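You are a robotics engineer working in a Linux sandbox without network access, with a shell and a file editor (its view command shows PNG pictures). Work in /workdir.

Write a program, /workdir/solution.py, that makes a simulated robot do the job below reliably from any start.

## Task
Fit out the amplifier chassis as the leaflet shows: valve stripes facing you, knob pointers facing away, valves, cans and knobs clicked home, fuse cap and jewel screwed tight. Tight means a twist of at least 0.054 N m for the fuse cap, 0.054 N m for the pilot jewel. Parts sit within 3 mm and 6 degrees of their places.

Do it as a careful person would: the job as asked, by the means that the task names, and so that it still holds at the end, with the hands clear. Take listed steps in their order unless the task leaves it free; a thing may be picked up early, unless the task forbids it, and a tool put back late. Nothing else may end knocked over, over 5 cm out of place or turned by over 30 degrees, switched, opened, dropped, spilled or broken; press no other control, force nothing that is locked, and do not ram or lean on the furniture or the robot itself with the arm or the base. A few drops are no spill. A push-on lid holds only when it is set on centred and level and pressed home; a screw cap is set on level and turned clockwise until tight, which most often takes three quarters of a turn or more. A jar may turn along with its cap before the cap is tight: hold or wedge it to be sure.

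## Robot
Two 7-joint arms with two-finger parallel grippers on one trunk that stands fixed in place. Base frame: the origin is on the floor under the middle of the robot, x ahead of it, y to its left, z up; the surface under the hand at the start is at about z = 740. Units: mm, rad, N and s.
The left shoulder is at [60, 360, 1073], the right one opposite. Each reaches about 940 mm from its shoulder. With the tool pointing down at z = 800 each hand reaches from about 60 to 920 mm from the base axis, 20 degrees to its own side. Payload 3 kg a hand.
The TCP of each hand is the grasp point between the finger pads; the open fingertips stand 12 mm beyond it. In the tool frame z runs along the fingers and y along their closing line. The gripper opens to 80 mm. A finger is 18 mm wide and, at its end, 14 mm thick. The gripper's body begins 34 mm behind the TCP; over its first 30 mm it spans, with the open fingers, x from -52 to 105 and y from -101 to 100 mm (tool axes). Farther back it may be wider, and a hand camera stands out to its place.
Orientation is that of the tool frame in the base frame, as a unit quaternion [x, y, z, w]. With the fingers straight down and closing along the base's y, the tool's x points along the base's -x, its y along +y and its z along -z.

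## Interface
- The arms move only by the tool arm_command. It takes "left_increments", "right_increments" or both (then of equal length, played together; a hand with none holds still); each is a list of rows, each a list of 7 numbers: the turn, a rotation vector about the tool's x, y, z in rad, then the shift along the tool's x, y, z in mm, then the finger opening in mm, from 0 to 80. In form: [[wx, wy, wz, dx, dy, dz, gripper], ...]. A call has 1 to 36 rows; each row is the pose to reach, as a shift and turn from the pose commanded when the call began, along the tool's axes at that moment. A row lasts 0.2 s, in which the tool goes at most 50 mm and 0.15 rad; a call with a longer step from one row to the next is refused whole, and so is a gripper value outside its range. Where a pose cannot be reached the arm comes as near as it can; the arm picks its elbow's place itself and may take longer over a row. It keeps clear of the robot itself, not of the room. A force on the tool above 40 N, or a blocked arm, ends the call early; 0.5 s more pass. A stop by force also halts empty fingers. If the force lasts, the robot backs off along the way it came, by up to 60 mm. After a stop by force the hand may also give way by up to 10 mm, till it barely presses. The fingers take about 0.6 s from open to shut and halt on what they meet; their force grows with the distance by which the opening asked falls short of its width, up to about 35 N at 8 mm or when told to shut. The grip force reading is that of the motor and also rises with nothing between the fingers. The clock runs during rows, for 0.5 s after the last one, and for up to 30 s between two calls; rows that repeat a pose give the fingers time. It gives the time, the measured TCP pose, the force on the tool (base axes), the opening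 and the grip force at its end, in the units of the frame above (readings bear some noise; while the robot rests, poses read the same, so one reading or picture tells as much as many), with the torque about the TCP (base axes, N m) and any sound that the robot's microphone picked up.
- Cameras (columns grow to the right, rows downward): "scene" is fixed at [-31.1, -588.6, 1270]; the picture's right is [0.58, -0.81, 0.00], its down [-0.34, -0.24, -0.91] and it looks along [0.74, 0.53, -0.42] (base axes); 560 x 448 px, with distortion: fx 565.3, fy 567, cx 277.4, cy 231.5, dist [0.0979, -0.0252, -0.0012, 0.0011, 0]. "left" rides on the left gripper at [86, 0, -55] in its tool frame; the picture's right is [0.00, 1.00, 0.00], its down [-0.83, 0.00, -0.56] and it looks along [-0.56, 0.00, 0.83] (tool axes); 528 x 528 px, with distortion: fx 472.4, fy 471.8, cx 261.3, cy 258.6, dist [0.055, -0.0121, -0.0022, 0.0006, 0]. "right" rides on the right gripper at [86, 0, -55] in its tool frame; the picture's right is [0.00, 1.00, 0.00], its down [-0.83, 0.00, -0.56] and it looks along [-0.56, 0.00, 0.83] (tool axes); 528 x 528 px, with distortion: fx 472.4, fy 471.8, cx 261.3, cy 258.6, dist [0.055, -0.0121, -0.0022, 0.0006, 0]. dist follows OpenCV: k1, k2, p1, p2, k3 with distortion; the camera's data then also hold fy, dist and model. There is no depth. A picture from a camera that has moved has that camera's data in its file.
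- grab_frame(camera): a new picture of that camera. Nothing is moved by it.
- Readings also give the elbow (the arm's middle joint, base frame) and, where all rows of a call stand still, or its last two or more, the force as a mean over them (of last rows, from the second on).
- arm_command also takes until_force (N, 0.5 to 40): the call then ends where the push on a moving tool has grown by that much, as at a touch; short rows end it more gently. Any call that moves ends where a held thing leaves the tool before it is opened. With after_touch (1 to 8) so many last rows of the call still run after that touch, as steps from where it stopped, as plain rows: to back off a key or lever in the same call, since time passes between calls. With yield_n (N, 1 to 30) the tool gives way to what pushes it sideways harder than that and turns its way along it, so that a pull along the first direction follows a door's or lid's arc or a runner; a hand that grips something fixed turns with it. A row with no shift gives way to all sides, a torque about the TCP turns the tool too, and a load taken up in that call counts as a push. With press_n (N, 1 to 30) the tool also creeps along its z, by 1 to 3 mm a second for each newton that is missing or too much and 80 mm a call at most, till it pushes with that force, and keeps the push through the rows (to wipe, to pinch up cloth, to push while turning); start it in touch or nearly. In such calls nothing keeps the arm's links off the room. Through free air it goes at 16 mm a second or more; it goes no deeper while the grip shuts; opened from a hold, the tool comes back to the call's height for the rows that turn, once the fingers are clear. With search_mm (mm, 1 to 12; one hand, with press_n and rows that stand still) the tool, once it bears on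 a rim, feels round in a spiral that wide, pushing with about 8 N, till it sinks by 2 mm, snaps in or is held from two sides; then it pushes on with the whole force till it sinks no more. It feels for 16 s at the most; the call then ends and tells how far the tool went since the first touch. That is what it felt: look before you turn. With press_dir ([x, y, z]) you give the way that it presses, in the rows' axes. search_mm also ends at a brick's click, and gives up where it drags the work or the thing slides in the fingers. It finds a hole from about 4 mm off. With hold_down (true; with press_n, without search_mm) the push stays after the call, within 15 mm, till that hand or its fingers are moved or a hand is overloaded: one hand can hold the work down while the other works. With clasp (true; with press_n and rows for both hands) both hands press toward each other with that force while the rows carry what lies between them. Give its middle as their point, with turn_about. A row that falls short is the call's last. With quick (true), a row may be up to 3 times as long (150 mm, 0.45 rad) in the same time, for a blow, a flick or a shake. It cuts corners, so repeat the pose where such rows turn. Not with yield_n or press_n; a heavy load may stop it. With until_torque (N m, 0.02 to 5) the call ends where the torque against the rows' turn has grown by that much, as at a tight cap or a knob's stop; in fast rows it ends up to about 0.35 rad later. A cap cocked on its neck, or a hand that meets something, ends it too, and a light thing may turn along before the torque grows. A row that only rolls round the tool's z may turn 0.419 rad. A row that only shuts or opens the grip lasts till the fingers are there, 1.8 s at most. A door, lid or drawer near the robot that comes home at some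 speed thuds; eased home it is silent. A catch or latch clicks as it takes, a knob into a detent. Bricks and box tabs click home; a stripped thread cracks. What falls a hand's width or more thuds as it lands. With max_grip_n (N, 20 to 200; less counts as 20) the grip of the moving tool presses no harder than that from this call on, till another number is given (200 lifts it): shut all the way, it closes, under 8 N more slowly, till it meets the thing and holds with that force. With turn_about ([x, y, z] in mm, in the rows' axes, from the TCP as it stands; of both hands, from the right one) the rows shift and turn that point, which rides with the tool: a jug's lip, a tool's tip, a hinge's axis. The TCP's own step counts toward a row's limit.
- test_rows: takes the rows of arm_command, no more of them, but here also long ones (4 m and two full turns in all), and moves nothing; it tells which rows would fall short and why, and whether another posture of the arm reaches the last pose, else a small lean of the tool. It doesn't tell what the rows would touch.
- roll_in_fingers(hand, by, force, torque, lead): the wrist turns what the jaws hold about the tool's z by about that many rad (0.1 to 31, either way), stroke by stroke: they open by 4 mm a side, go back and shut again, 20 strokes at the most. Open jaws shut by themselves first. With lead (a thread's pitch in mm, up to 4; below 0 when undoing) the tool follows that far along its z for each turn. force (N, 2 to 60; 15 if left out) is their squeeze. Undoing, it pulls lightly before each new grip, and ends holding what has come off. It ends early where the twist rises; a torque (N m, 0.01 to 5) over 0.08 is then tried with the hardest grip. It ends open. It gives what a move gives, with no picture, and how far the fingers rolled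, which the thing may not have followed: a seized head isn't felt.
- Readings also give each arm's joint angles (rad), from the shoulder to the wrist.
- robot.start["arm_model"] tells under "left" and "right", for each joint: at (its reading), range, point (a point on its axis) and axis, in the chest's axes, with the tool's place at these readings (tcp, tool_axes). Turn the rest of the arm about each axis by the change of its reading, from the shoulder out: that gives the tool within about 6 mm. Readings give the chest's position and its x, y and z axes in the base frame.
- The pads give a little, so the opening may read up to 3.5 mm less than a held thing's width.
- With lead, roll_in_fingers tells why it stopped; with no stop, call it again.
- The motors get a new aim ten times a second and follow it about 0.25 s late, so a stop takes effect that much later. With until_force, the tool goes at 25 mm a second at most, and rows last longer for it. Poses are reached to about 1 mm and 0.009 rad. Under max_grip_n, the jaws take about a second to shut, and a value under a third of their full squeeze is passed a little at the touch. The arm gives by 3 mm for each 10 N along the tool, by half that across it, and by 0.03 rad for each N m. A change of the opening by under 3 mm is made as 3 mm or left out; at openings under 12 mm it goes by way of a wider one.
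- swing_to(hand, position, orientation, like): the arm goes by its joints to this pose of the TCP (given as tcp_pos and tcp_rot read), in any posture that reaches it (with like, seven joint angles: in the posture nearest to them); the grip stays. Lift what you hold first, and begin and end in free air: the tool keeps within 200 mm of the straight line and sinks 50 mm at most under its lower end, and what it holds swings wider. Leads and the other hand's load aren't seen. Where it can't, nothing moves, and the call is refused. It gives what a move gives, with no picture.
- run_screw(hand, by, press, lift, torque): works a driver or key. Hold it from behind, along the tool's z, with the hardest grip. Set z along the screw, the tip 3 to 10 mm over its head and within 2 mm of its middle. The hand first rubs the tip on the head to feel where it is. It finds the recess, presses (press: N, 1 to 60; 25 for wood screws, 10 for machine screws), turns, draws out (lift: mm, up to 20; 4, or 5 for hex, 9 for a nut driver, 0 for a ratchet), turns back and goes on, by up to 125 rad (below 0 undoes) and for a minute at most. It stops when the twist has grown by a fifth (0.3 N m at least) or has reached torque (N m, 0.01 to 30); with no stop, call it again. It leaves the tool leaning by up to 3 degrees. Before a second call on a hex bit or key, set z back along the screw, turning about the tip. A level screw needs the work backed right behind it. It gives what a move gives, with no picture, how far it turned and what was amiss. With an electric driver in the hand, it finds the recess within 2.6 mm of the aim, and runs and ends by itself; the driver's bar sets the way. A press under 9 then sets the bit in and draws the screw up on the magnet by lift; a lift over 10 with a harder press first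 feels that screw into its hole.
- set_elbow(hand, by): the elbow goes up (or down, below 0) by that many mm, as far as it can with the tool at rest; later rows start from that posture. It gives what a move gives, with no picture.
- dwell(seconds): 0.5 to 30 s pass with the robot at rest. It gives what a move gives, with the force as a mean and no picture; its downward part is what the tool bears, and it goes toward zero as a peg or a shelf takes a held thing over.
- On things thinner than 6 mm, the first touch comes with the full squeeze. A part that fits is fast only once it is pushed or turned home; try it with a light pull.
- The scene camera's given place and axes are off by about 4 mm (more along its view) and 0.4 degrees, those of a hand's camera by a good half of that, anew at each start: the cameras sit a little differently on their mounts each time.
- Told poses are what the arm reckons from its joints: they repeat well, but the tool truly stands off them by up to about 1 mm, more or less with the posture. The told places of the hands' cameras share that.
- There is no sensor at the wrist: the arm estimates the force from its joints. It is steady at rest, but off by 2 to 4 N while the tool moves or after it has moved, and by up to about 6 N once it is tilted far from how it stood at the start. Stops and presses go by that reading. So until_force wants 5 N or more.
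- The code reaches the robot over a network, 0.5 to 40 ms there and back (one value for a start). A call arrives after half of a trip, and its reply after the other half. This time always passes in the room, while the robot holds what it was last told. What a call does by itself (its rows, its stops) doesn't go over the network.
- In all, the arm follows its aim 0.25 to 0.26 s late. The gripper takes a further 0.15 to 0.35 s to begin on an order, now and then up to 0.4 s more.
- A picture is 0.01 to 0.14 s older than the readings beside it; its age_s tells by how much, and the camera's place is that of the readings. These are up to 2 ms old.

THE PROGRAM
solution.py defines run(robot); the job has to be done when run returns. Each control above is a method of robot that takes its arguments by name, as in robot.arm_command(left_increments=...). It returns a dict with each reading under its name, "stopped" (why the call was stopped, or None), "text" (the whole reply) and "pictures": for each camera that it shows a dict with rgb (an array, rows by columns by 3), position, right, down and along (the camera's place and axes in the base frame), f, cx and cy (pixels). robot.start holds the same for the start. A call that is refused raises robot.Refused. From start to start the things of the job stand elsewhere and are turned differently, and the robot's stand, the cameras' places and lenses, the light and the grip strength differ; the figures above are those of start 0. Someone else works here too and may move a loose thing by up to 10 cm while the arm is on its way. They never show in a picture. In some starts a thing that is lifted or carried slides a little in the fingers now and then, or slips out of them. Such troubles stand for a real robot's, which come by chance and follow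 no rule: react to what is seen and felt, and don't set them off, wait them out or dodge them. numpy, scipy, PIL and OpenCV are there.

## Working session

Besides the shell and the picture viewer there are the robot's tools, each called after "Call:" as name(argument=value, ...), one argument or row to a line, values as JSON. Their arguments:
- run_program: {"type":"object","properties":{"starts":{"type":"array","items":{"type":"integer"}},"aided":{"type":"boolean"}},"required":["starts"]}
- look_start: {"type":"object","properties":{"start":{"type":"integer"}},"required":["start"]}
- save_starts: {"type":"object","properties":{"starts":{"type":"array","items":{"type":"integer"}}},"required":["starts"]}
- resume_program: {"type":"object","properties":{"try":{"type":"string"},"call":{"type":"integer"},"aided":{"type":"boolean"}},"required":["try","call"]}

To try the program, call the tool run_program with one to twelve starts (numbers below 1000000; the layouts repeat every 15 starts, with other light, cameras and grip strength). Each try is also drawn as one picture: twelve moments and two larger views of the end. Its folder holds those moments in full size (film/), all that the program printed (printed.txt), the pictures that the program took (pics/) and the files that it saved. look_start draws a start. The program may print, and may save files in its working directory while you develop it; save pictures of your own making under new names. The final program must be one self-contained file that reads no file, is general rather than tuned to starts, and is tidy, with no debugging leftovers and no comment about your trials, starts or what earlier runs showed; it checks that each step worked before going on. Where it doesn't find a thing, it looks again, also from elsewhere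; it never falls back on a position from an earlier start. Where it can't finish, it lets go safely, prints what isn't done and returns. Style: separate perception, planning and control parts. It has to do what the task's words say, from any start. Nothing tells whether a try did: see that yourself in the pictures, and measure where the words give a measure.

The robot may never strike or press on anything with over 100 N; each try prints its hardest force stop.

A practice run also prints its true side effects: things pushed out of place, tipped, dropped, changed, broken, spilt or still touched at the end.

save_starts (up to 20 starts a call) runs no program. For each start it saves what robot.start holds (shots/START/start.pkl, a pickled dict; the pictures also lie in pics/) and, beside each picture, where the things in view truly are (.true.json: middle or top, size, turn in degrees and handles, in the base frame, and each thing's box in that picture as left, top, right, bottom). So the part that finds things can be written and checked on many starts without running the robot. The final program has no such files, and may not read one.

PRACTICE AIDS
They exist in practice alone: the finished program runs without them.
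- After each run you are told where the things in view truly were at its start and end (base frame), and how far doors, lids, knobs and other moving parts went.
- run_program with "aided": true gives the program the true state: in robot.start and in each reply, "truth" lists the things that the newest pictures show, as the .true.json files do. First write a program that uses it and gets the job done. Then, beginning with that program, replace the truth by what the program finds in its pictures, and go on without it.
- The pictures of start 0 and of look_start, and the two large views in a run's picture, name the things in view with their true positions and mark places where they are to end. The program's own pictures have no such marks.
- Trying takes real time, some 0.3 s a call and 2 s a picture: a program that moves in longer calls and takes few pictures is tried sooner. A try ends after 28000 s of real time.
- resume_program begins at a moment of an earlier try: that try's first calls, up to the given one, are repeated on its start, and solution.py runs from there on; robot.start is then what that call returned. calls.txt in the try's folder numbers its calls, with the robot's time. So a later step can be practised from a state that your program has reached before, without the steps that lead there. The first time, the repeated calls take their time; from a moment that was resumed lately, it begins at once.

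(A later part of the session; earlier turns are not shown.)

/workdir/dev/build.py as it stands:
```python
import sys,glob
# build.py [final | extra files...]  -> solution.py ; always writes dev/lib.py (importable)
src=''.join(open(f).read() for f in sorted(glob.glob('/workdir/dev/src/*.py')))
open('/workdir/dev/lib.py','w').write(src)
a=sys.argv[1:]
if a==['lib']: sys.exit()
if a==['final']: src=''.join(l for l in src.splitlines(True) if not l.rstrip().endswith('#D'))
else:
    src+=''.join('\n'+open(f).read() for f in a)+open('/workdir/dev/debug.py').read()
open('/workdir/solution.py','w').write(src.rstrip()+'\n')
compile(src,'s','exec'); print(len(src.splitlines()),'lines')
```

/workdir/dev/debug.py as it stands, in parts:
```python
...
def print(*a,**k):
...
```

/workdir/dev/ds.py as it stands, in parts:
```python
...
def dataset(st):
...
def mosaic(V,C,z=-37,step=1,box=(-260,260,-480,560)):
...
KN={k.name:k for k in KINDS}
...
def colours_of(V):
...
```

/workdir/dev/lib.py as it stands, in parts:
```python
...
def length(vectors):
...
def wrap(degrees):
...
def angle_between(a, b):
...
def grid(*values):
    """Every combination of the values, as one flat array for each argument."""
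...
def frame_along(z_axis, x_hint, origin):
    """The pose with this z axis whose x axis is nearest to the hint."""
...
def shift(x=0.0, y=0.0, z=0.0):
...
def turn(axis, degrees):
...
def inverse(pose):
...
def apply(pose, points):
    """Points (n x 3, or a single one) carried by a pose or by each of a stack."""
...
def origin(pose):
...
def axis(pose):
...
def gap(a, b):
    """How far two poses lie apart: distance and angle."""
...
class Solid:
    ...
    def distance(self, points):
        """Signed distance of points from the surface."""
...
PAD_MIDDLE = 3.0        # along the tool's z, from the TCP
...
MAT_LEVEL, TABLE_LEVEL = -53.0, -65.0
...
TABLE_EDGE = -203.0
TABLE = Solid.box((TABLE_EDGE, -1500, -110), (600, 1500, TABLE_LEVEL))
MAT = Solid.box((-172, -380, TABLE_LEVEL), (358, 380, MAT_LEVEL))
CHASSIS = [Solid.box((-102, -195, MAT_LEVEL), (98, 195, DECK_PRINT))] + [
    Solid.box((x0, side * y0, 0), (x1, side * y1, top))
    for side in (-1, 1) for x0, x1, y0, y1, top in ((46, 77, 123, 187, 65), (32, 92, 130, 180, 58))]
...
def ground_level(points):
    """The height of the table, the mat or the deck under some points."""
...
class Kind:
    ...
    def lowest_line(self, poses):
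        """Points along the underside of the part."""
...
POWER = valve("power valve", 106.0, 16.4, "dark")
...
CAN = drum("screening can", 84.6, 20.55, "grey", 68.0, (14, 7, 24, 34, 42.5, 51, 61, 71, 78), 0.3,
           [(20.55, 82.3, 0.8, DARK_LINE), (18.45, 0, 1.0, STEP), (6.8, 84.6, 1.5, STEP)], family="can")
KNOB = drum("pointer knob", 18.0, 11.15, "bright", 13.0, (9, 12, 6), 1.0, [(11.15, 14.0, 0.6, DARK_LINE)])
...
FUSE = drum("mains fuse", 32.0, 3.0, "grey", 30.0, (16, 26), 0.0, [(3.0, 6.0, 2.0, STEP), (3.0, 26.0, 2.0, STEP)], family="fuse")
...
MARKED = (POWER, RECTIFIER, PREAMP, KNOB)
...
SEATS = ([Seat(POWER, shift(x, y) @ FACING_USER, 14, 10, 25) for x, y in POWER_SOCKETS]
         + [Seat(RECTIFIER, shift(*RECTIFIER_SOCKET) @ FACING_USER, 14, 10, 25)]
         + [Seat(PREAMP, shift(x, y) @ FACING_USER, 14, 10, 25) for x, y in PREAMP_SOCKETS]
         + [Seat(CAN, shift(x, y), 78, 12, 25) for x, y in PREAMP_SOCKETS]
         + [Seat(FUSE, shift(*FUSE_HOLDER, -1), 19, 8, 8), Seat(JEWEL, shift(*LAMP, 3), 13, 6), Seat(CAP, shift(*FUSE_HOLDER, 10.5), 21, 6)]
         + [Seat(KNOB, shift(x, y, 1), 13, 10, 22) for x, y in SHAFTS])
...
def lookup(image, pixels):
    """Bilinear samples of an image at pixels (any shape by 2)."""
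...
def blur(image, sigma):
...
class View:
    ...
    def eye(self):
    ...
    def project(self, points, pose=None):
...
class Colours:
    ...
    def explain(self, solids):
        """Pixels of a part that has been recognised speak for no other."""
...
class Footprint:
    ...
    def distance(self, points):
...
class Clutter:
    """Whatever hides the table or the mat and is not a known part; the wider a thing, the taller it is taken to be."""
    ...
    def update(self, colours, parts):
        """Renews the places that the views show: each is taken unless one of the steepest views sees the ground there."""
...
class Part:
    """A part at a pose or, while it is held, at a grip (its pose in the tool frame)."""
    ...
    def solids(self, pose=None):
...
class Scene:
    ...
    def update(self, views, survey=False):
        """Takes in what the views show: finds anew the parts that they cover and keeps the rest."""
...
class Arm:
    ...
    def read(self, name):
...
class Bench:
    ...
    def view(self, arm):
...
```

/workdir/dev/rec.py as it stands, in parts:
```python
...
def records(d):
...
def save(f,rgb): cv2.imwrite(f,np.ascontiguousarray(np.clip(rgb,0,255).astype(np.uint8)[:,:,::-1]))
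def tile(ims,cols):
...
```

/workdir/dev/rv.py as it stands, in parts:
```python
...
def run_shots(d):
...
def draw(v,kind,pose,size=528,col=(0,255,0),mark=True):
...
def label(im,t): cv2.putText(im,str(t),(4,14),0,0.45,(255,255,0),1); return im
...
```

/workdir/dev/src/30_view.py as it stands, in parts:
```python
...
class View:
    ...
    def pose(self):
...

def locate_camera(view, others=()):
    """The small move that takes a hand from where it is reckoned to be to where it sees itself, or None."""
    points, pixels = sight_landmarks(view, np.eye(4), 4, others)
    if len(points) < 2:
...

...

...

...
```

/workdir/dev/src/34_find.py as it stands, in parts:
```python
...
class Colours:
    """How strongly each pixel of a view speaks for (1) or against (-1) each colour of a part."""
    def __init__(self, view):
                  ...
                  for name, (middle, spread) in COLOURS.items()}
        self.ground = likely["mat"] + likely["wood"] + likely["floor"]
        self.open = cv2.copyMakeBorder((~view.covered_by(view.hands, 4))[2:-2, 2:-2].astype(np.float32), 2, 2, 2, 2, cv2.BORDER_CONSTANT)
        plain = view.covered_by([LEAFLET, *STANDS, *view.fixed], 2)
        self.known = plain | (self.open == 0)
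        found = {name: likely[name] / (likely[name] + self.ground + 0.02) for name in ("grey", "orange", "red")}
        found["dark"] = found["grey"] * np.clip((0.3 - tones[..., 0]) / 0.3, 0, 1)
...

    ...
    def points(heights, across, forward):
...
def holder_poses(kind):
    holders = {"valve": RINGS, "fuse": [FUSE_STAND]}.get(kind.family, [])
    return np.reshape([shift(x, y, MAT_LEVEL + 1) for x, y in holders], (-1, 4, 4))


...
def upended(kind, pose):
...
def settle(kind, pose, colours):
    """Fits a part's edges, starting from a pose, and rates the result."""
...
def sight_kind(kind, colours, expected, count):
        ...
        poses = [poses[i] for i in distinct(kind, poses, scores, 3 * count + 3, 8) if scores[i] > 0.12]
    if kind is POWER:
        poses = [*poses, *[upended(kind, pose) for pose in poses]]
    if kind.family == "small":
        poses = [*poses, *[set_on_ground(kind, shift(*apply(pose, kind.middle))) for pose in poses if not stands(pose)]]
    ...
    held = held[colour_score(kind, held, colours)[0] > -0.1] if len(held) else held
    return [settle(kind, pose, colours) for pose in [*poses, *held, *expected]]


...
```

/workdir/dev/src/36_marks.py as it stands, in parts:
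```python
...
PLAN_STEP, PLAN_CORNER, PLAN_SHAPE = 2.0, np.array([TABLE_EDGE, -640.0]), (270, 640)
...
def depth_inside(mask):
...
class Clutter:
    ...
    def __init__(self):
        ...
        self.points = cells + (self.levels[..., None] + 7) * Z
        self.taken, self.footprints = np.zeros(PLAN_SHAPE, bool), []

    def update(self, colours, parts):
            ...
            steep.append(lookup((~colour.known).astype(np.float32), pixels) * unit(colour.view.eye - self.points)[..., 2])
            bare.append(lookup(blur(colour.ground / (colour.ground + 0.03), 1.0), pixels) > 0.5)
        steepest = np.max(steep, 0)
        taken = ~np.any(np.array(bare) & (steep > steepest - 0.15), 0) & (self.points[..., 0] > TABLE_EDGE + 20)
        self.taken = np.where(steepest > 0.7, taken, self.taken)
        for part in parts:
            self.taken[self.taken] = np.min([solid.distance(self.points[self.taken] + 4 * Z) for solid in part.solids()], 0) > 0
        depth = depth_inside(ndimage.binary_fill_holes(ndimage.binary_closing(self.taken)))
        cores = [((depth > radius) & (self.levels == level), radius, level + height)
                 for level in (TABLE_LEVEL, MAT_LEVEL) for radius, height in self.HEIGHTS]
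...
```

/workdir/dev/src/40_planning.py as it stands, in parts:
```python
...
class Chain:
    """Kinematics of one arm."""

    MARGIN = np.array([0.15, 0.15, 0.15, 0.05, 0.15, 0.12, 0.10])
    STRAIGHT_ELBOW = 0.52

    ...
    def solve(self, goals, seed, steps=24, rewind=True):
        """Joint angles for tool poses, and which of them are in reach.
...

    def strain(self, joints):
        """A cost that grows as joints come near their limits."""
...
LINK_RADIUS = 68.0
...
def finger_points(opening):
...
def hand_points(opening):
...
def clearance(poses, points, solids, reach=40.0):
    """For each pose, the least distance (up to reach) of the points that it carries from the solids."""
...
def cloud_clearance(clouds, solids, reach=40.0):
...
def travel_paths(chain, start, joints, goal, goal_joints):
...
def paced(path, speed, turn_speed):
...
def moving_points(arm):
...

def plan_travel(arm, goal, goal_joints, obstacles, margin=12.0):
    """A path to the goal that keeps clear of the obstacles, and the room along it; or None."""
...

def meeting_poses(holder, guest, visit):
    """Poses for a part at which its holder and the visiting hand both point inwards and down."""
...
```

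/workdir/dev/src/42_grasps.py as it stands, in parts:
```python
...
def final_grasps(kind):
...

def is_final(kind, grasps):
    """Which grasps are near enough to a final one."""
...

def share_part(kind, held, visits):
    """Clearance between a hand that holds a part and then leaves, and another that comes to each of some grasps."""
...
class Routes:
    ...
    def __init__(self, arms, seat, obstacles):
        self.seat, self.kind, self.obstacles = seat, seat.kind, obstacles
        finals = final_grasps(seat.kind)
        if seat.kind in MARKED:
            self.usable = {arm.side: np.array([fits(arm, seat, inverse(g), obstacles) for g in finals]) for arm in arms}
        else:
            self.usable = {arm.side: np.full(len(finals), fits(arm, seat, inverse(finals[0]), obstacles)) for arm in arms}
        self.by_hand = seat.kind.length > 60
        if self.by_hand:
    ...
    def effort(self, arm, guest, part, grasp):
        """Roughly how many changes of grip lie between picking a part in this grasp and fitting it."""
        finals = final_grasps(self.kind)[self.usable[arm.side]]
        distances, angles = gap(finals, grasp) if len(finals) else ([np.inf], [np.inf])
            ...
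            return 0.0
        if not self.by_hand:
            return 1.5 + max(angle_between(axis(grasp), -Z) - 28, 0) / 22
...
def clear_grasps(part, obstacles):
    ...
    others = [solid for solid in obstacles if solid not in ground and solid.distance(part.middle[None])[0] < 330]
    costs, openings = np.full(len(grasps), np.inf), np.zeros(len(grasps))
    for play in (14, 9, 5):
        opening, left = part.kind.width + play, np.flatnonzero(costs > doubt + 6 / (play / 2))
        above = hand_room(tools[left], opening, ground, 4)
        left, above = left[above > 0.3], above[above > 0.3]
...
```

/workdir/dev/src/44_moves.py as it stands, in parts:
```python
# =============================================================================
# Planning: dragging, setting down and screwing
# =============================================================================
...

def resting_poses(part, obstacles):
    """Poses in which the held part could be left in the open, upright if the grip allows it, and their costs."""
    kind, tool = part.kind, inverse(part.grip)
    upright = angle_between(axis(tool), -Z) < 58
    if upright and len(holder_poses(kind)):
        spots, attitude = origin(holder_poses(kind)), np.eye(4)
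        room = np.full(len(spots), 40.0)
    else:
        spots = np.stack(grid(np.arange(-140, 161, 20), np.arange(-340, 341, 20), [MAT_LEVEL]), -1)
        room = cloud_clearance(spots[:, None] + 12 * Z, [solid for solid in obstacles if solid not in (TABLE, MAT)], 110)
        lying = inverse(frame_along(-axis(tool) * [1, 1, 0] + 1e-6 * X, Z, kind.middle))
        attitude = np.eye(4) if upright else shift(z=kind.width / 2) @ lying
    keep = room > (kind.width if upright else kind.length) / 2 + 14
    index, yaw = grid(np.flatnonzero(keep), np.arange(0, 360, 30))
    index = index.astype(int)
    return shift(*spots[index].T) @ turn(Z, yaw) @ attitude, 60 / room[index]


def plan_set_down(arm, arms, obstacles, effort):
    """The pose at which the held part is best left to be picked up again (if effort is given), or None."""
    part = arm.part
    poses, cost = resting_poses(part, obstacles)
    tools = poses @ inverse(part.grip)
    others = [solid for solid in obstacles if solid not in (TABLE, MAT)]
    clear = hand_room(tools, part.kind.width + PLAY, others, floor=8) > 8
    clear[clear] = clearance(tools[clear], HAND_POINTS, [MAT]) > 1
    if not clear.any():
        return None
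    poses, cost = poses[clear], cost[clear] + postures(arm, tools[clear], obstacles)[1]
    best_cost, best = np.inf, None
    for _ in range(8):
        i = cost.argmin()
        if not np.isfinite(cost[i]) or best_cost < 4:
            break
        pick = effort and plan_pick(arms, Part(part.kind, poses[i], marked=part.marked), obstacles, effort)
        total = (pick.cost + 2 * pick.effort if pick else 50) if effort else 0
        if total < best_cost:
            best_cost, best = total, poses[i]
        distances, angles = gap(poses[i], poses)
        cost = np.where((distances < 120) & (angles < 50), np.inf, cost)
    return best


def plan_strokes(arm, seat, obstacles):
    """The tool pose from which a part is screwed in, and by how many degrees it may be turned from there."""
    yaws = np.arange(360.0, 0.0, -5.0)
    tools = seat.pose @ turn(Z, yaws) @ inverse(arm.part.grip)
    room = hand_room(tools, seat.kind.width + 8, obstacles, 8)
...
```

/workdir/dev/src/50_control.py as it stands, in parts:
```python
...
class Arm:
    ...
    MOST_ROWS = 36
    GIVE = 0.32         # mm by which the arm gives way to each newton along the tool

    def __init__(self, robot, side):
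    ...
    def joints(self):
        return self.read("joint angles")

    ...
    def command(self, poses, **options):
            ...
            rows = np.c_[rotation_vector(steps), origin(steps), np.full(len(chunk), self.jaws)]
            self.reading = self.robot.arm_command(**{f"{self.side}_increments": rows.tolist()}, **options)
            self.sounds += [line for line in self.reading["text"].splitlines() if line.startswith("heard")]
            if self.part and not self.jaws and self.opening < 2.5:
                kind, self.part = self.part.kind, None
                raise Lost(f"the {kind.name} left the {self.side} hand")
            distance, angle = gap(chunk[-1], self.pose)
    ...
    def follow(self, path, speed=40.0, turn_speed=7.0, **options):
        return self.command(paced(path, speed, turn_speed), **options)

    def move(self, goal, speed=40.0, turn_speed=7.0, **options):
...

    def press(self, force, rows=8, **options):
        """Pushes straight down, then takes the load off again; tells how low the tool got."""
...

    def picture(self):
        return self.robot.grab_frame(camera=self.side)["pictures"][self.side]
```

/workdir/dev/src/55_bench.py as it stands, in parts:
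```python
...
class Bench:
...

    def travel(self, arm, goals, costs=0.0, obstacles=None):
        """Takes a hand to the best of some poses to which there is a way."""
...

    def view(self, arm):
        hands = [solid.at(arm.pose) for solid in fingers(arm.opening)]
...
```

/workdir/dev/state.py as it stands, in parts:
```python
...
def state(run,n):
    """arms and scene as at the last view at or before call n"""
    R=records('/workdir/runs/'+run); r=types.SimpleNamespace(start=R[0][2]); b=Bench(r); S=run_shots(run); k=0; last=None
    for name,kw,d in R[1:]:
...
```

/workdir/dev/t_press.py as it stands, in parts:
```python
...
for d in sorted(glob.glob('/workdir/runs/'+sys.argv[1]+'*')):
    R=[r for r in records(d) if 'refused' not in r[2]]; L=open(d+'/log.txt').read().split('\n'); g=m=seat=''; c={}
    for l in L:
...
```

```bash
cd /workdir/dev && cat > t_clut.py <<'E'
from ds import *
import sys,time
ims=[]
for st in range(12):
    C,V,T=dataset(st); V=[v for v in V if not v.close]; cols=colours_of(V)
    D=[Part(KN[n],p) for n,p,*_ in pickle.load(open(f'../tmp/det{st}.pkl','rb'))]
    for p in D:
        for c in cols: c.explain(p.solids())
    K=Clutter(); t=time.time(); K.update(cols,D); pickle.dump(K,open(f'../tmp/clut{st}.pkl','wb')); print(st,'%.1fs'%(time.time()-t),[(int(f.top),int((f.field<0).sum())) for f in K.footprints])
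    if st not in (0,1,4,6,9,11): continue
    box=(-230,270,-620,620); im=mosaic(V,C,-55,1.6,box); xs=np.arange(box[1],box[0],-1.6); ys=np.arange(box[3],box[2],-1.6); P=np.stack(grid(xs,ys,[-64]),-1).reshape(len(xs),len(ys),3)
    for f,col in zip(K.footprints,[(255,255,255),(255,0,255),(0,255,255),(255,0,0)]*2): im[abs(f.distance(P))<0.9]=col
    ims.append(im)
save('../tmp/m.png',tile(ims,2))
E
rm -f ../tmp/m.png; OMP_NUM_THREADS=1 python3 t_clut.py
```

```text
0 0.3s [(-56, 4459), (-50, 3562), (-46, 2568), (-10, 516), (-44, 668), (-38, 449)]
1 0.3s [(-56, 4506), (-50, 3396), (-46, 2538), (-10, 1417)]
2 0.3s [(-56, 4888), (-50, 3977), (-46, 3138), (-10, 516), (-44, 446), (-38, 292)]
3 0.3s [(-56, 4655), (-50, 3653), (-46, 2733), (-10, 1601), (-44, 220), (-38, 164)]
4 0.2s [(-56, 4773), (-50, 3615), (-46, 1893), (-10, 590), (-44, 285), (-38, 241)]
5 0.3s [(-56, 4426), (-50, 3551), (-46, 2615), (-10, 1343), (-44, 584), (-38, 503)]
6 0.3s [(-56, 4685), (-50, 3642), (-46, 2725), (-10, 441), (-44, 298), (-38, 254)]
7 0.3s [(-56, 4696), (-50, 3860), (-46, 2813), (-10, 491), (-44, 317), (-38, 259)]
8 0.2s [(-56, 4804), (-50, 3759), (-46, 2651), (-10, 466), (-44, 301), (-38, 257)]
9 0.2s [(-56, 4318), (-50, 3325), (-46, 2339), (-44, 190), (-38, 95)]
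10 0.3s [(-56, 4464), (-50, 3179), (-46, 2051), (-10, 634), (-44, 246), (-38, 143)]
11 0.2s [(-56, 4669), (-50, 3738), (-46, 2567), (-10, 516), (-44, 477), (-38, 367)]
```

View /workdir/tmp/m.png

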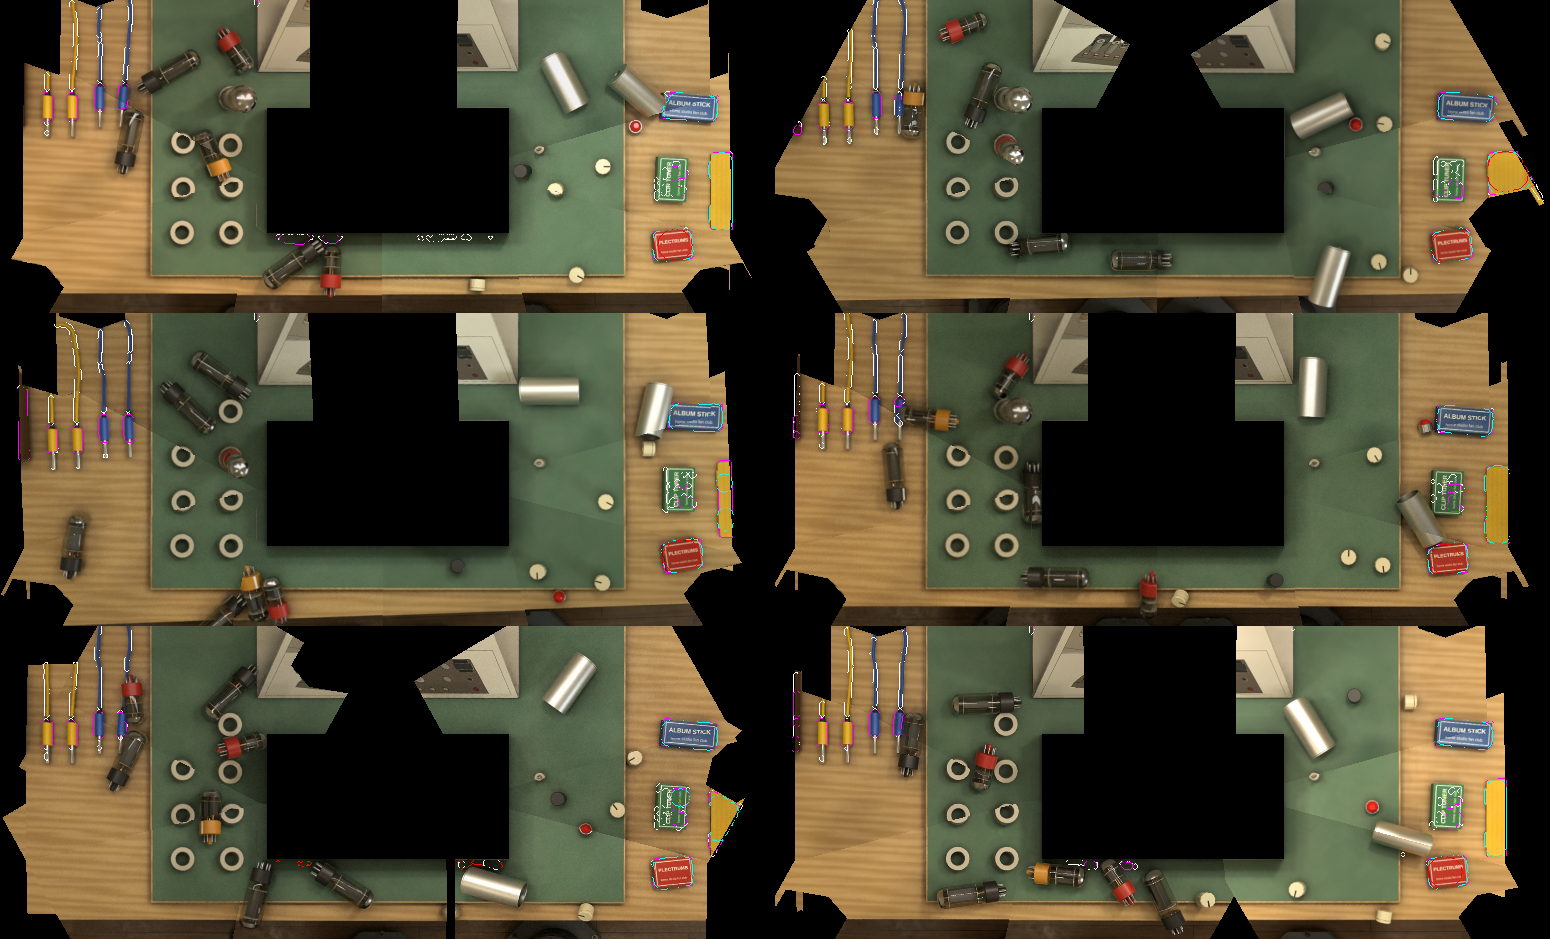

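```bash
cd /workdir/dev && python3 - <<'E'
p='src/36_marks.py'; s=open(p).read()
s=s.replace("""        self.taken, self.footprints = np.zeros(PLAN_SHAPE, bool), []
""","""        self.by_mat = MAT.distance(self.points) < 20
        self.in_light = (CHASSIS[0].distance(self.points) > 24) & (self.points[..., 0] > TABLE_EDGE + 20)
        self.taken, self.footprints = np.zeros(PLAN_SHAPE, bool), []
""")
s=s.replace("""            bare.append(lookup(blur(colour.ground / (colour.ground + 0.03), 1.0), pixels) > 0.5)
""","""            wood, mat = (lookup(blur(like / (like + 0.03), 1.0), pixels) for like in (colour.wood, colour.mat))
            bare.append(wood + mat * self.by_mat > 0.5)
""")
s=s.replace("& (self.points[..., 0] > TABLE_EDGE + 20)\n        self.taken = np.where","& self.in_light\n        self.taken = np.where")
open(p,'w').write(s)
p='src/34_find.py'; s=open(p).read()
s=s.replace("""        self.ground = likely["mat"] + likely["wood"] + likely["floor"]
""","""        self.mat, self.wood = likely["mat"], likely["wood"] + likely["floor"]
""").replace("likely[name] + self.ground + 0.02","likely[name] + self.mat + self.wood + 0.02")
open(p,'w').write(s)
E
python3 build.py lib; cat > t_clut2.py <<'E'
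from state import *
import sys
ims=[]
for run in sys.argv[1:]:
    S=run_shots(run); ns=list(S); R=open('/workdir/runs/'+run+'/log.txt').read()
    picks=[int(m) for m in re.findall(r'\[(\d+) \d+\] PICK',R)]; seen=[]
    for n in picks:
        if n not in S: continue
        i=ns.index(n); after=S[ns[i+1]]; parts=[Part(KN[k],p) for k,p in after.loose]
        V=[S[m].view() for m in ns[i-1:i+1]]; tgt=V[1].eye+axis(V[1].pose)*(MAT_LEVEL+15-V[1].eye[2])/axis(V[1].pose)[2]
        if any(length(tgt-t)<25 for t in seen): continue
        seen.append(tgt); cols=[Colours(v) for v in V]
        for c in cols: c.explain([s for p in parts for s in p.solids()]+[s for j in after.fitted for s in Part(SEATS[j].kind,SEATS[j].pose).solids()])
        K=Clutter(); K.update(cols,parts)
        near=[f for f in K.footprints if f.distance(tgt[None]*[1,1,0]+[0,0,-70])[0]<45]
        if not near: continue
        box=(tgt[0]-75,tgt[0]+75,tgt[1]-75,tgt[1]+75); xs=np.arange(box[1],box[0],-.6)[:250]; ys=np.arange(box[3],box[2],-.6)[:250]; P=np.stack(grid(xs,ys,[-64]),-1).reshape(len(xs),len(ys),3)
        Q=P*[1,1,0]+(ground_level(tgt)+7)*Z
        im=(lookup(V[0].rgb,V[0].project(Q))+lookup(V[1].rgb,V[1].project(Q)))/2
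        for f in K.footprints: im[abs(f.distance(P))<0.4]={9:(255,255,255),15:(255,0,255),19:(0,255,255),55:(255,0,0)}[int(f.top-(TABLE_LEVEL if f.top-TABLE_LEVEL in (9,15,19,55) else MAT_LEVEL))]
        ims.append(label(np.ascontiguousarray(im.astype(np.uint8)),run[-2:]+' %d'%n))
    print(run,len(seen),len(ims))
save('../tmp/m.png',tile(ims,6))
E
rm -f ../tmp/m.png; export OMP_NUM_THREADS=1; python3 t_clut.py | tail -3; rm -f ../tmp/m.png; python3 t_clut2.py 011_start0 011_start5 011_start9
```

```text
9 0.2s [(-56, 4790), (-50, 3973), (-46, 3092), (-10, 769)]
10 0.3s [(-56, 4775), (-50, 3652), (-46, 2646), (-10, 1428)]
11 0.2s [(-56, 5290), (-50, 4468), (-46, 3471), (-10, 1285), (-44, 325), (-38, 283)]
011_start0 11 3
011_start5 12 9
011_start9 17 14
```

View /workdir/tmp/m.png

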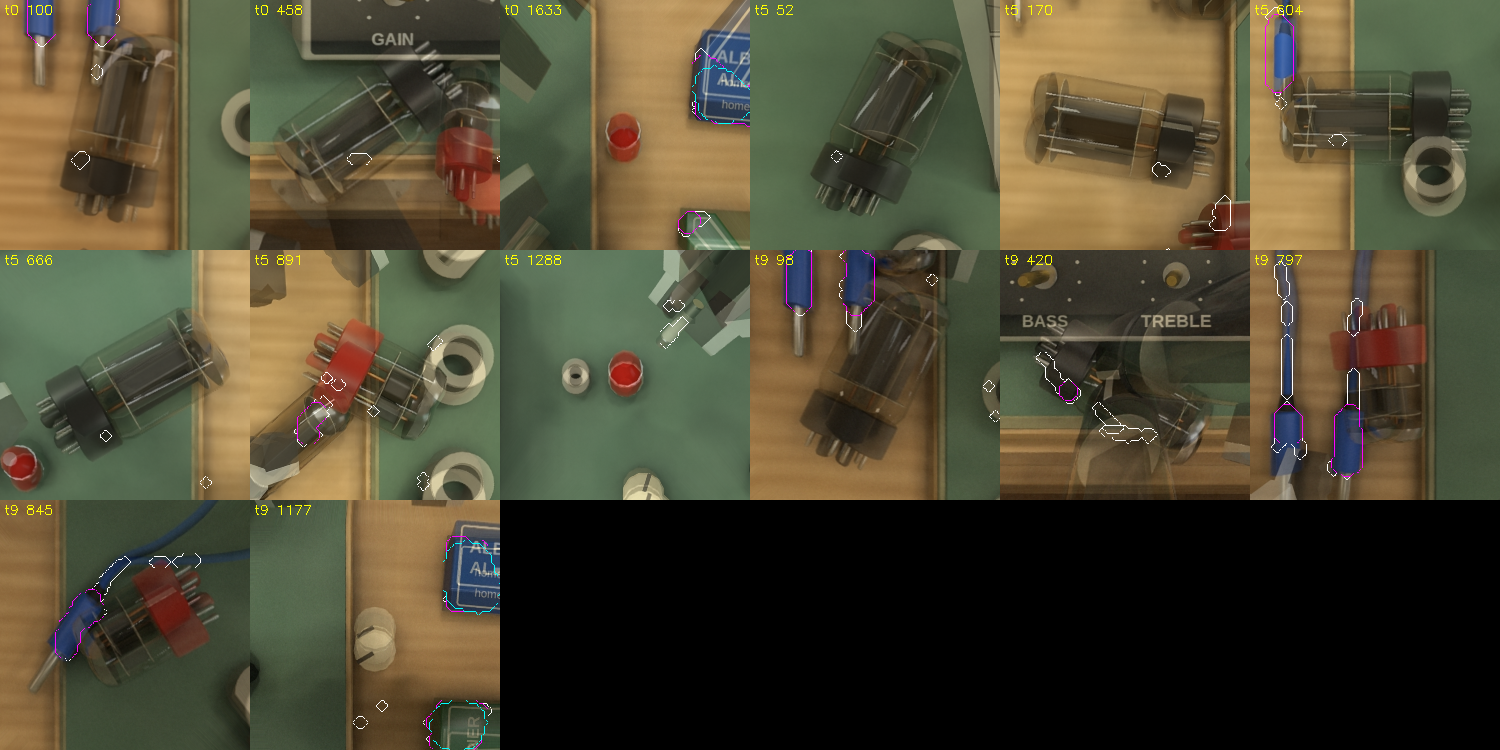

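```bash
cd /workdir/dev && python3 - <<'E'
p='src/36_marks.py'; s=open(p).read()
s=s.replace("""        depth = depth_inside(ndimage.binary_fill_holes(ndimage.binary_closing(self.taken)))
""","""        labels = ndimage.label(ndimage.binary_fill_holes(ndimage.binary_closing(self.taken)))[0]
        depth = depth_inside((labels > 0) & (np.bincount(labels.ravel())[labels] > 40))
""")
open(p,'w').write(s)
E
python3 build.py lib; grep -n "^\[\(154[5-9]\|155[0-9]\|156[0-9]\) " ../runs/011_start0/log.txt | cut -c1-180; grep -n "^\[\(116[5-9]\|117[0-9]\|118[0-9]\) " ../runs/011_start5/log.txt | cut -c1-180; rm -f ../tmp/m.png;  python3 - <<'E'
from rv import *
ims=[]
for run,lo,hi in (('011_start0',1544,1560),('011_start5',1165,1180)):
    S=run_shots(run); ns=list(S)
    for i,n in enumerate(ns):
        if lo<=n<=hi:
            v=S[n].view(); c=[p for k,p in S[ns[i+1]].loose if 'can' in k]; c=min(c,key=lambda p:length(origin(p)-v.eye))
            ims.append(label(draw(v,CAN,c,300,mark=False),n))
save('../tmp/m.png',tile(ims,6))
E
```

```text
883:[1548 2175]    mine screening [ 137.6 -284.2  -32.4] ax [0.88, 0.47, 0.01] mk ?28 | err [ 0.5 -0.5  0.9] true yaw 56.0 tilt 90 my tilt 90
884:[1548 2175] PICK ('right', 's24 p105 r-180', np.float64(54.0), 'cost 2.6 effort 1.1')
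885:[1551 2187] track agree 0.13 colour -0.11 moved [ 0.1 -1.  -0.3]
886:[1551 2187] screening can at (-10, 60): the screening can has been moved
887:[1559 2213] screening can at (-10, 60): the screening can has been moved
888:[1563 2228]    mine screening [ 222.1 -323.8  -32.8] ax [-0.03, 1.0, 0.01] mk ?92 | err [-0.2 -0.4 -0.5] true yaw 2.0 tilt 90 my tilt 90
889:[1563 2228] PICK ('right', 's14 p90 r170', np.float64(54.0), 'cost 3.0 effort 1.1')
890:[1566 2236] track agree 0.41 colour 0.55 moved [-0.3  0.7  0.2]
707:[1168 2040]    mine screening [ 200.4 -274.9  -32.8] ax [-0.4, 0.92, -0.0] mk ?-96 | err [-0.1  1.5  0.4] true yaw 136.0 tilt 90 my tilt 90
708:[1168 2040] PICK ('right', 's14 p-105 r-0', np.float64(54.0), 'cost 2.7 effort 1.1')
709:[1171 2052] track agree 0.07 colour -0.03 moved [1.6 0.2 0.2]
710:[1171 2052] screening can at (-10, 140): the screening can has been moved
711:[1175 2067] screening can at (-10, 140): the screening can has been moved
712:[1179 2090]    mine screening [ 119.1 -257.3  -32.6] ax [0.62, 0.79, -0.01] mk ?-128 | err [ 0.5 -0.1 -0.4] true yaw 142.0 tilt 90 my tilt 90
713:[1179 2090] PICK ('right', 's14 p90 r180', np.float64(54.0), 'cost 2.6 effort 1.1')
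714:[1182 2103] track agree 0.39 colour 0.52 moved [-0.8  0.3  0.5]
715:[1184 2106] descent short 0.7
716:[1185 2107] take right screening can opening 39.8
717:[1187 2109] grip right agree 0.53 moved [-4.  -0.   1.7] 2.1 deg s10 p88 r180
718:[1187 2109]    mine screening [ 121.  -254.2   35.9] ax [0.62, 0.78, 0.04] mk ?53 | err [ 2.4  2.9 -0.9] true yaw 142.0 tilt 90 my tilt 88
719:[1187 2109] visits [('s68 p0 r0', np.float64(1.1)), ('s68 p0 r30', np.float64(1.1)), ('s68 p0 r150', np.float64(1.1))]Traceback (most recent call last):
  File "<stdin>", line 7, in <module>
ValueError: min() iterable argument is empty
```

View /workdir/tmp/m.png

```text
The path /workdir/tmp/m.png does not exist. Please provide a valid path.
```

```bash
cd /workdir/dev && python3 - <<'E'
p='src/34_find.py'; s=open(p).read()
s=s.replace("""    if kind is POWER:
        poses = [*poses, *[upended(kind, pose) for pose in poses]]
""","""    poses = [*poses, *expected]
    if kind in (POWER, CAN):
        poses = [*poses, *[upended(kind, pose) for pose in poses]]
""").replace("for pose in [*poses, *held, *expected]]","for pose in [*poses, *held]]")
open(p,'w').write(s)
E
python3 build.py lib; rm -f ../tmp/m.png;  OMP_NUM_THREADS=1 python3 - <<'E'
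from rv import *
ims=[]
for run in ('011_start0','011_start5','011_start9'):
    S=run_shots(run); ns=list(S); R=open('/workdir/runs/'+run+'/log.txt').read()
    for n in [int(m) for m in re.findall(r'\[(\d+) \d+\]    mine screening.*\n.*PICK',R)]:
        i=ns.index(n); V=[S[m].view() for m in ns[i-1:i+1]]; cols=[Colours(v) for v in V]
        c=min([p for k,p in S[ns[i+1]].loose if 'can' in k],key=lambda p:length(origin(p)-V[1].eye))
        a,b=settle(CAN,c,cols),settle(CAN,upended(CAN,c),cols)
        print(run,n,'%.2f %.2f'%(a.edges,b.edges),'%.2f %.2f'%(a.colour,b.colour))
        ims+=[label(draw(v,CAN,a.pose,250,mark=False),n) for v in V]
save('../tmp/m.png',tile(ims[:12],6))
E
```

```text
011_start0 1477 0.43 0.37 0.51 0.50
011_start0 1548 0.45 0.38 0.71 0.71
011_start0 1563 0.50 0.39 0.71 0.71
011_start5 1168 0.51 0.40 0.61 0.61
011_start5 1179 0.47 0.39 0.63 0.63
011_start5 1218 0.52 0.43 0.72 0.72
011_start9 900 0.53 0.47 0.75 0.75
011_start9 956 0.52 0.45 0.76 0.76
```

View /workdir/tmp/m.png

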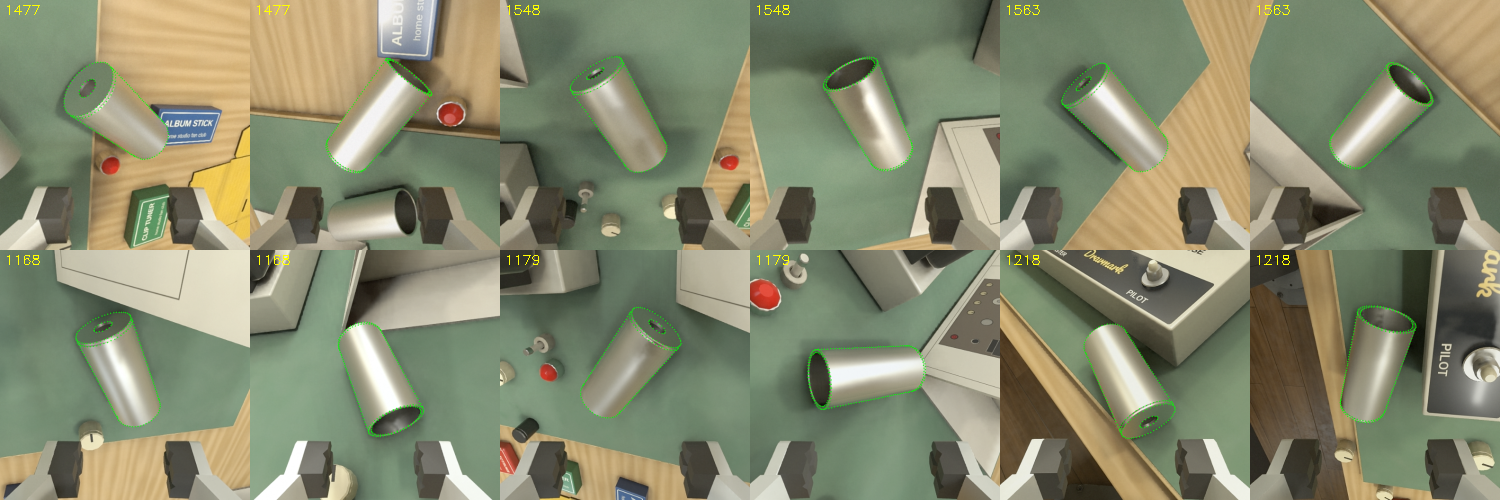

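```bash
cd /workdir/dev && python3 - <<'E'
from rec import *
for run in ('011_start0','011_start5','011_start9'):
    R=[r for r in records('/workdir/runs/'+run) if r[0]=='arm_command' and 'refused' not in r[2]]
    for side in ('left','right'):
        J=np.array([r[2][side+'_joint angles'] for r in R if side+'_increments' in r[1]])
        print(run,side,len(J),'min',J.min(0),'max',J.max(0),'|J1|>1.6:',(abs(J[:,0])>1.6).sum())
    for r in R:
        for l in r[2]['text'].split('\n'):
            if 'out of reach' in l and 'other arm' not in l:
                side=l.split()[0]; print('   ',l[58:170],r[2][side+'_joint angles'][3],end=' |\n') if np.random.rand()<0.25 else 0
E
grep -h "test_rows" -r ../runs/00*/log.txt | head -3
```

```text
011_start0 left 540 min [-2.69 -0.67 -0.76  0.82 -1.89  0.   -3.13] max [0.97 1.52 2.23 2.69 1.86 1.57 1.78] |J1|>1.6: 31
011_start0 right 819 min [-2.15 -0.95 -1.06  0.4  -1.43  0.14 -2.9 ] max [1.35 1.32 2.17 2.73 1.89 1.67 1.78] |J1|>1.6: 1
011_start5 left 460 min [-1.97 -1.27 -1.77  0.48 -1.9  -0.36 -3.3 ] max [1.88 1.43 2.31 2.88 2.16 1.9  1.41] |J1|>1.6: 102
011_start5 right 594 min [-0.51 -0.67 -0.79  1.09 -1.36  0.25 -2.48] max [1.27 1.16 1.23 2.73 1.91 1.78 1.75] |J1|>1.6: 0
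011_start9 left 420 min [-1.11 -1.67 -2.2   0.87 -2.15 -0.39 -3.02] max [1.89 1.27 1.28 2.88 2.07 2.06 2.01] |J1|>1.6: 8
011_start9 right 504 min [-2.38 -1.62 -2.43  0.42 -2.04 -0.46 -3.13] max [2.86 1.3  2.19 2.73 2.01 1.76 1.78] |J1|>1.6: 68
```

```bash
cd /workdir/dev && python3 - <<'E'
def edit(p,*pairs):
    s=open('src/'+p).read()
    for a,b in pairs:
        assert s.count(a)==1,(p,a,s.count(a)); s=s.replace(a,b)
    open('src/'+p,'w').write(s)
def between(p,a,b,new):
    s=open('src/'+p).read(); i=s.index(a); j=s.index(b,i) if b else len(s); open('src/'+p,'w').write(s[:i]+new+s[j:])
open('ed.py','w').write('''def edit(p,*pairs):
    s=open('/workdir/dev/src/'+p).read()
    for a,b in pairs:
        assert s.count(a)==1,(p,a,s.count(a)); s=s.replace(a,b)
    open('/workdir/dev/src/'+p,'w').write(s)
def between(p,a,b,new):
    s=open('/workdir/dev/src/'+p).read(); i=s.index(a); j=s.index(b,i) if b else len(s); open('/workdir/dev/src/'+p,'w').write(s[:i]+new+s[j:])
''')
between('30_view.py','\n\ndef locate_camera',None,'')
s=open('src/30_view.py').read().rstrip()+'\n'; open('src/30_view.py','w').write(s)
edit('34_find.py',("shift(x, y, MAT_LEVEL + 1) for x, y in holders","shift(x, y, MAT_LEVEL + (kind is not FUSE)) for x, y in holders"))
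edit('40_planning.py',("STRAIGHT_ELBOW = 0.52","STRAIGHT_ELBOW = 0.7"),
('''    def strain(self, joints):''','''    @staticmethod
    def untwisted(joints):
        """Of the two sets of shoulder angles that give the same posture, the one whose first angle is the smaller."""
        if abs(joints[0]) < np.pi / 2:
            return joints
        first, third = np.radians(wrap(np.degrees(joints[[0, 2]]) + 180))
        return np.r_[first, -joints[1], third, joints[3:]]

    def strain(self, joints):'''))
between('40_planning.py','def plan_travel','def meeting_poses','''def plan_travel(arm, goal, goal_joints, obstacles):
    """A path to the goal that keeps clear of the obstacles, if possible well clear, and the room along it; or None."""
    points, narrow = moving_points(arm), None
    ends = clearance(np.array([arm.pose, goal]), points, obstacles)[:, None] - 1.5
    for path, guesses in travel_paths(arm.chain, arm.pose, arm.joints, goal, goal_joints):
        room, from_ends = clearance(path, points, obstacles), np.array([gap(end, path)[0] for end in (arm.pose, goal)])
        wide, passable = (np.all(room > np.minimum(most, (ends + slope * from_ends).min(0))) for most, slope in ((12, 0.15), (5, 0.02)))
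        if not (wide or passable and not narrow):
            continue
        joints, reached = arm.chain.solve(path, guesses, 12, rewind=False)
        links = cloud_clearance(arm.chain.links(joints), obstacles, LINK_RADIUS + 1)
        if reached[2:].all() and abs(np.diff(joints[1:, 3:], axis=0)).max(initial=0) < 0.45 and np.all(links[2:] > LINK_RADIUS - 5):
            if wide:
                return path, room
            narrow = path, room
    return narrow


''')
between('42_grasps.py','def is_final','def share_part','''def is_final(kind, grasp):
    """Whether a grasp is near enough to a final one."""
    station = apply(grasp, Z * PAD_MIDDLE)[2] - kind.crown
    pitch, roll = np.degrees(np.arctan2([-grasp[2, 0], grasp[0, 1]], [-grasp[2, 2], -grasp[1, 1]]))
    return -12 < station < 8 and -15 < pitch < (36 if kind is KNOB else 15) and (kind.family != "valve" or abs(roll) < 40)


def plan_seating(arm, seat, grip, obstacles, floor=0.5):
    """The tool pose that best puts a part so gripped on its seat, and how far it can be screwed from there; or None."""
    yaws = np.zeros(1) if seat.kind in MARKED else np.arange(360.0, 0.0, -5.0)
    tools = seat.pose @ turn(Z, yaws) @ inverse(grip)
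    room = hand_room(tools, seat.kind.width + 8, obstacles, 8)
    if room.max() < floor or not is_final(seat.kind, inverse(grip)):
        return None
    joints, strain = postures(arm, tools, obstacles)
    usable = (room > floor) & arm.chain.solve(shift(z=seat.entry + 25) @ tools, joints, 10, False)[1]
    costs = np.where(usable, strain + 5 / np.maximum(room, floor), np.inf)
    for stroke in (0,) if seat.push else (120, 90, 60, 30):
        window = (np.arange(len(yaws))[:, None] + np.arange(stroke // 5 + 1)) % len(yaws)
        smooth = abs(np.diff(joints[window], axis=1)).max((1, 2), initial=0) < 0.5
        worst = np.where(smooth, costs[window].max(1), np.inf)
        if worst.min() < (4 if stroke > 30 else np.inf):
            return tools[worst.argmin()], stroke
    return None


''')
between('42_grasps.py','''        if seat.kind in MARKED:
            self.usable''','''        self.by_hand''','''        tried = finals if seat.kind in MARKED else finals[:1]
        self.usable = {arm.side: np.resize([bool(plan_seating(arm, seat, inverse(grasp), obstacles, 2)) for grasp in tried], len(finals))
                       for arm in arms}
''')
between('42_grasps.py','''        finals = final_grasps(self.kind)[self.usable''','''        if not self.by_hand:''','''        known, nearest = part.marked or self.kind not in MARKED, gap(final_grasps(self.kind), grasp)[1].argmin()
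        if known and is_final(self.kind, grasp) and self.usable[arm.side][nearest]:
            return 0.0
''')
edit('42_grasps.py',("        self.seat, self.kind, self.obstacles = seat, seat.kind, obstacles\n        finals = final_grasps(seat.kind)","        self.kind, finals = seat.kind, final_grasps(seat.kind)"),
('''    costs, openings = np.full(len(grasps), np.inf), np.zeros(len(grasps))
    for play in (14, 9, 5):
        opening, left = part.kind.width + play, np.flatnonzero(costs > doubt + 6 / (play / 2))
''','''    shuts = clearance(tools, finger_points(round(part.kind.width)), others, 1) > 0
    costs, openings = np.full(len(grasps), np.inf), np.zeros(len(grasps))
    for play in (14, 9, 5):
        opening, left = part.kind.width + play, np.flatnonzero(shuts & (costs > doubt + 6 / (play / 2)))
'''))
between('44_moves.py','\n\ndef plan_strokes',None,'')
edit('44_moves.py',("dragging, setting down and screwing","dragging and setting down"))
between('44_moves.py','def resting_poses','def plan_set_down','''def resting_poses(part, obstacles):
    """Ways to leave the held part, the handiest first: upright if the grip allows it, lying, or with one end raised.

    Each is a stack of poses in the open, with their costs."""
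    kind, tool = part.kind, inverse(part.grip)
    spots = np.stack(grid(np.arange(-140, 161, 20), np.arange(-340, 341, 20), [MAT_LEVEL]), -1)
    room = cloud_clearance(spots[:, None] + 12 * Z, [solid for solid in obstacles if solid not in (TABLE, MAT)], 110)
    room = np.minimum(room, 0.8 * (spots[:, 0] - TABLE_EDGE))

    def spread(attitude, size):
        index, yaw = grid(np.flatnonzero(room > size / 2 + 14), np.arange(0, 360, 30))
        return shift(*spots[index.astype(int)].T) @ turn(Z, yaw) @ attitude, 60 / room[index.astype(int)]

    if angle_between(axis(tool), -Z) < 58:
        holders = holder_poses(kind)
        holders = holders[clearance(shift(z=18) @ holders, kind.points, obstacles) > 1] if len(holders) else None
        if holders is None:
            yield spread(np.eye(4), kind.width)
        elif len(holders):
            yield (holders[:, None] @ turn(Z, np.arange(0, 360, 30))).reshape(-1, 4, 4), np.zeros(12 * len(holders))
    lying = inverse(frame_along((0.3 * tool[:3, 0] - axis(tool)) * [1, 1, 0], Z, kind.middle))
    for tilt in (0, 12, 24):
        tilted = turn(Y, tilt * np.sign(axis(tool)[2])) @ lying
        yield spread(shift(z=-kind.lowest_line(tilted)[:, 2].min()) @ tilted, kind.length)


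''')
between('44_moves.py','def plan_set_down',None,'''def plan_set_down(arm, arms, obstacles, effort):
    """The pose at which the held part is best left to be picked up again (if effort is given), or None."""
    part, others = arm.part, [solid for solid in obstacles if solid not in (TABLE, MAT)]
    for poses, costs in resting_poses(part, obstacles):
        tools = poses @ inverse(part.grip)
        clear = clearance(tools, hand_points(part.kind.width + PLAY), [MAT], 2) > 0.3
        clear[clear] = approach_room(tools[clear], part.kind.width + PLAY, others, floor=5) > 5
        if clear.any():
            costs = costs[clear] + postures(arm, tools[clear], obstacles)[1]
            if np.isfinite(costs).any():
                return best_to_pick(part, poses[clear], costs, arms, obstacles, effort) if effort else poses[clear][costs.argmin()]
    return None


def best_to_pick(part, poses, costs, arms, obstacles, effort):
    """Of some cheap and unlike poses for a part, the one from which it is best picked up again."""
    best_cost, best = np.inf, None
    for _ in range(8):
        i = costs.argmin()
        if not np.isfinite(costs[i]) or best_cost < 4:
            break
        pick = plan_pick(arms, Part(part.kind, poses[i], marked=part.marked), obstacles, effort)
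        total = pick.cost + 2 * pick.effort if pick else 50
        if total < best_cost:
            best_cost, best = total, poses[i]
        distances, angles = gap(poses[i], poses)
        costs = np.where((distances < 120) & (angles < 50), np.inf, costs)
    return best
''')
edit('50_control.py',('''        return self.read("joint angles")''','''        return Chain.untwisted(self.read("joint angles"))'''),
('''            self.reading = self.robot.arm_command(**{f"{self.side}_increments": rows.tolist()}, **options)
''','''            try:
                self.reading = self.robot.arm_command(**{f"{self.side}_increments": rows.tolist()}, **options)
            except self.robot.Refused as refusal:
                raise Trouble(f"a move of the {self.side} arm was refused: {refusal}") from refusal
'''),
('''        return self.command(paced(path, speed, turn_speed), **options)
''','''        """Goes through the poses of a path after its first, which is about where the tool is."""
        return self.command(paced(np.r_[[self.pose], path[1:]], speed, turn_speed), **options)
'''),
("    GIVE = 0.32         # mm by which the arm gives way to each newton along the tool\n","    GIVE = 0.35         # mm by which the arm gives way to each newton along the tool\n"))
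between('50_control.py','    def press(','    def picture','''    def press(self, force, path=None, **options):
        """Pushes straight down, standing or along a path, and then takes the load off again."""
        self.command(np.array([self.pose] * 8) if path is None else path, press_n=force, press_dir=(-self.pose[2, :3]).tolist(), **options)
        print('   pressing', self.force, np.round(self.read("wrist_torque"), 2).tolist())  #D
        self.move(shift(z=self.GIVE * np.clip(self.force[2], 0, force)) @ self.pose, 2.5, until_force=5)

''')
between('55_bench.py','    def travel(','    def view(','''    def travel(self, arm, goals, costs=0.0, detour=True):
        """Takes a hand to the best of some poses to which there is a way, if need be by way of its parking place."""
        obstacles, goals = self.obstacles(arm), np.reshape(goals, (-1, 4, 4))
        for _ in range(3 if len(goals) else 0):
            joints, effort = postures(arm, goals, obstacles)
            order = np.argsort(effort + costs)[:min(np.isfinite(effort).sum(), 6)]
            way = next(filter(None, (plan_travel(arm, goals[i], joints[i], obstacles) for i in order)), None)
            if way:
                path, room = way
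                room = ndimage.minimum_filter1d(room, 3)[1:]
                if arm.follow(path, np.clip(1.3 * room, 7, 40), np.clip(0.4 * room, 3, 7)):
                    return
                print('travel short', arm.side, np.round(gap(path[-1], arm.pose)), np.round(arm.joints, 2).tolist())  #D
                if arm.reading["stopped"]:
                    raise Trouble(f"the {arm.side} arm was stopped on its way")
            if len(order) and detour and not self.parked(arm):
                print('detour', arm.side)  #D
                self.park(arm)
            elif not way:
                break
        raise Trouble(f"the {arm.side} arm has no way to go")

    def parked(self, arm):
        return gap(arm.pose, arm.base @ self.PARKS[arm.side])[0] < 70

    def park(self, arm):
        if not self.parked(arm):
            yaws, rises = grid((0, -45, 45, -90, 90), (0, 60))
            places = shift(z=rises) @ arm.base @ self.PARKS[arm.side] @ turn(Z, yaws)
            self.travel(arm, places, abs(yaws) / 60 + rises / 60, detour=False)

''')
E
```

```text
(no output)
```

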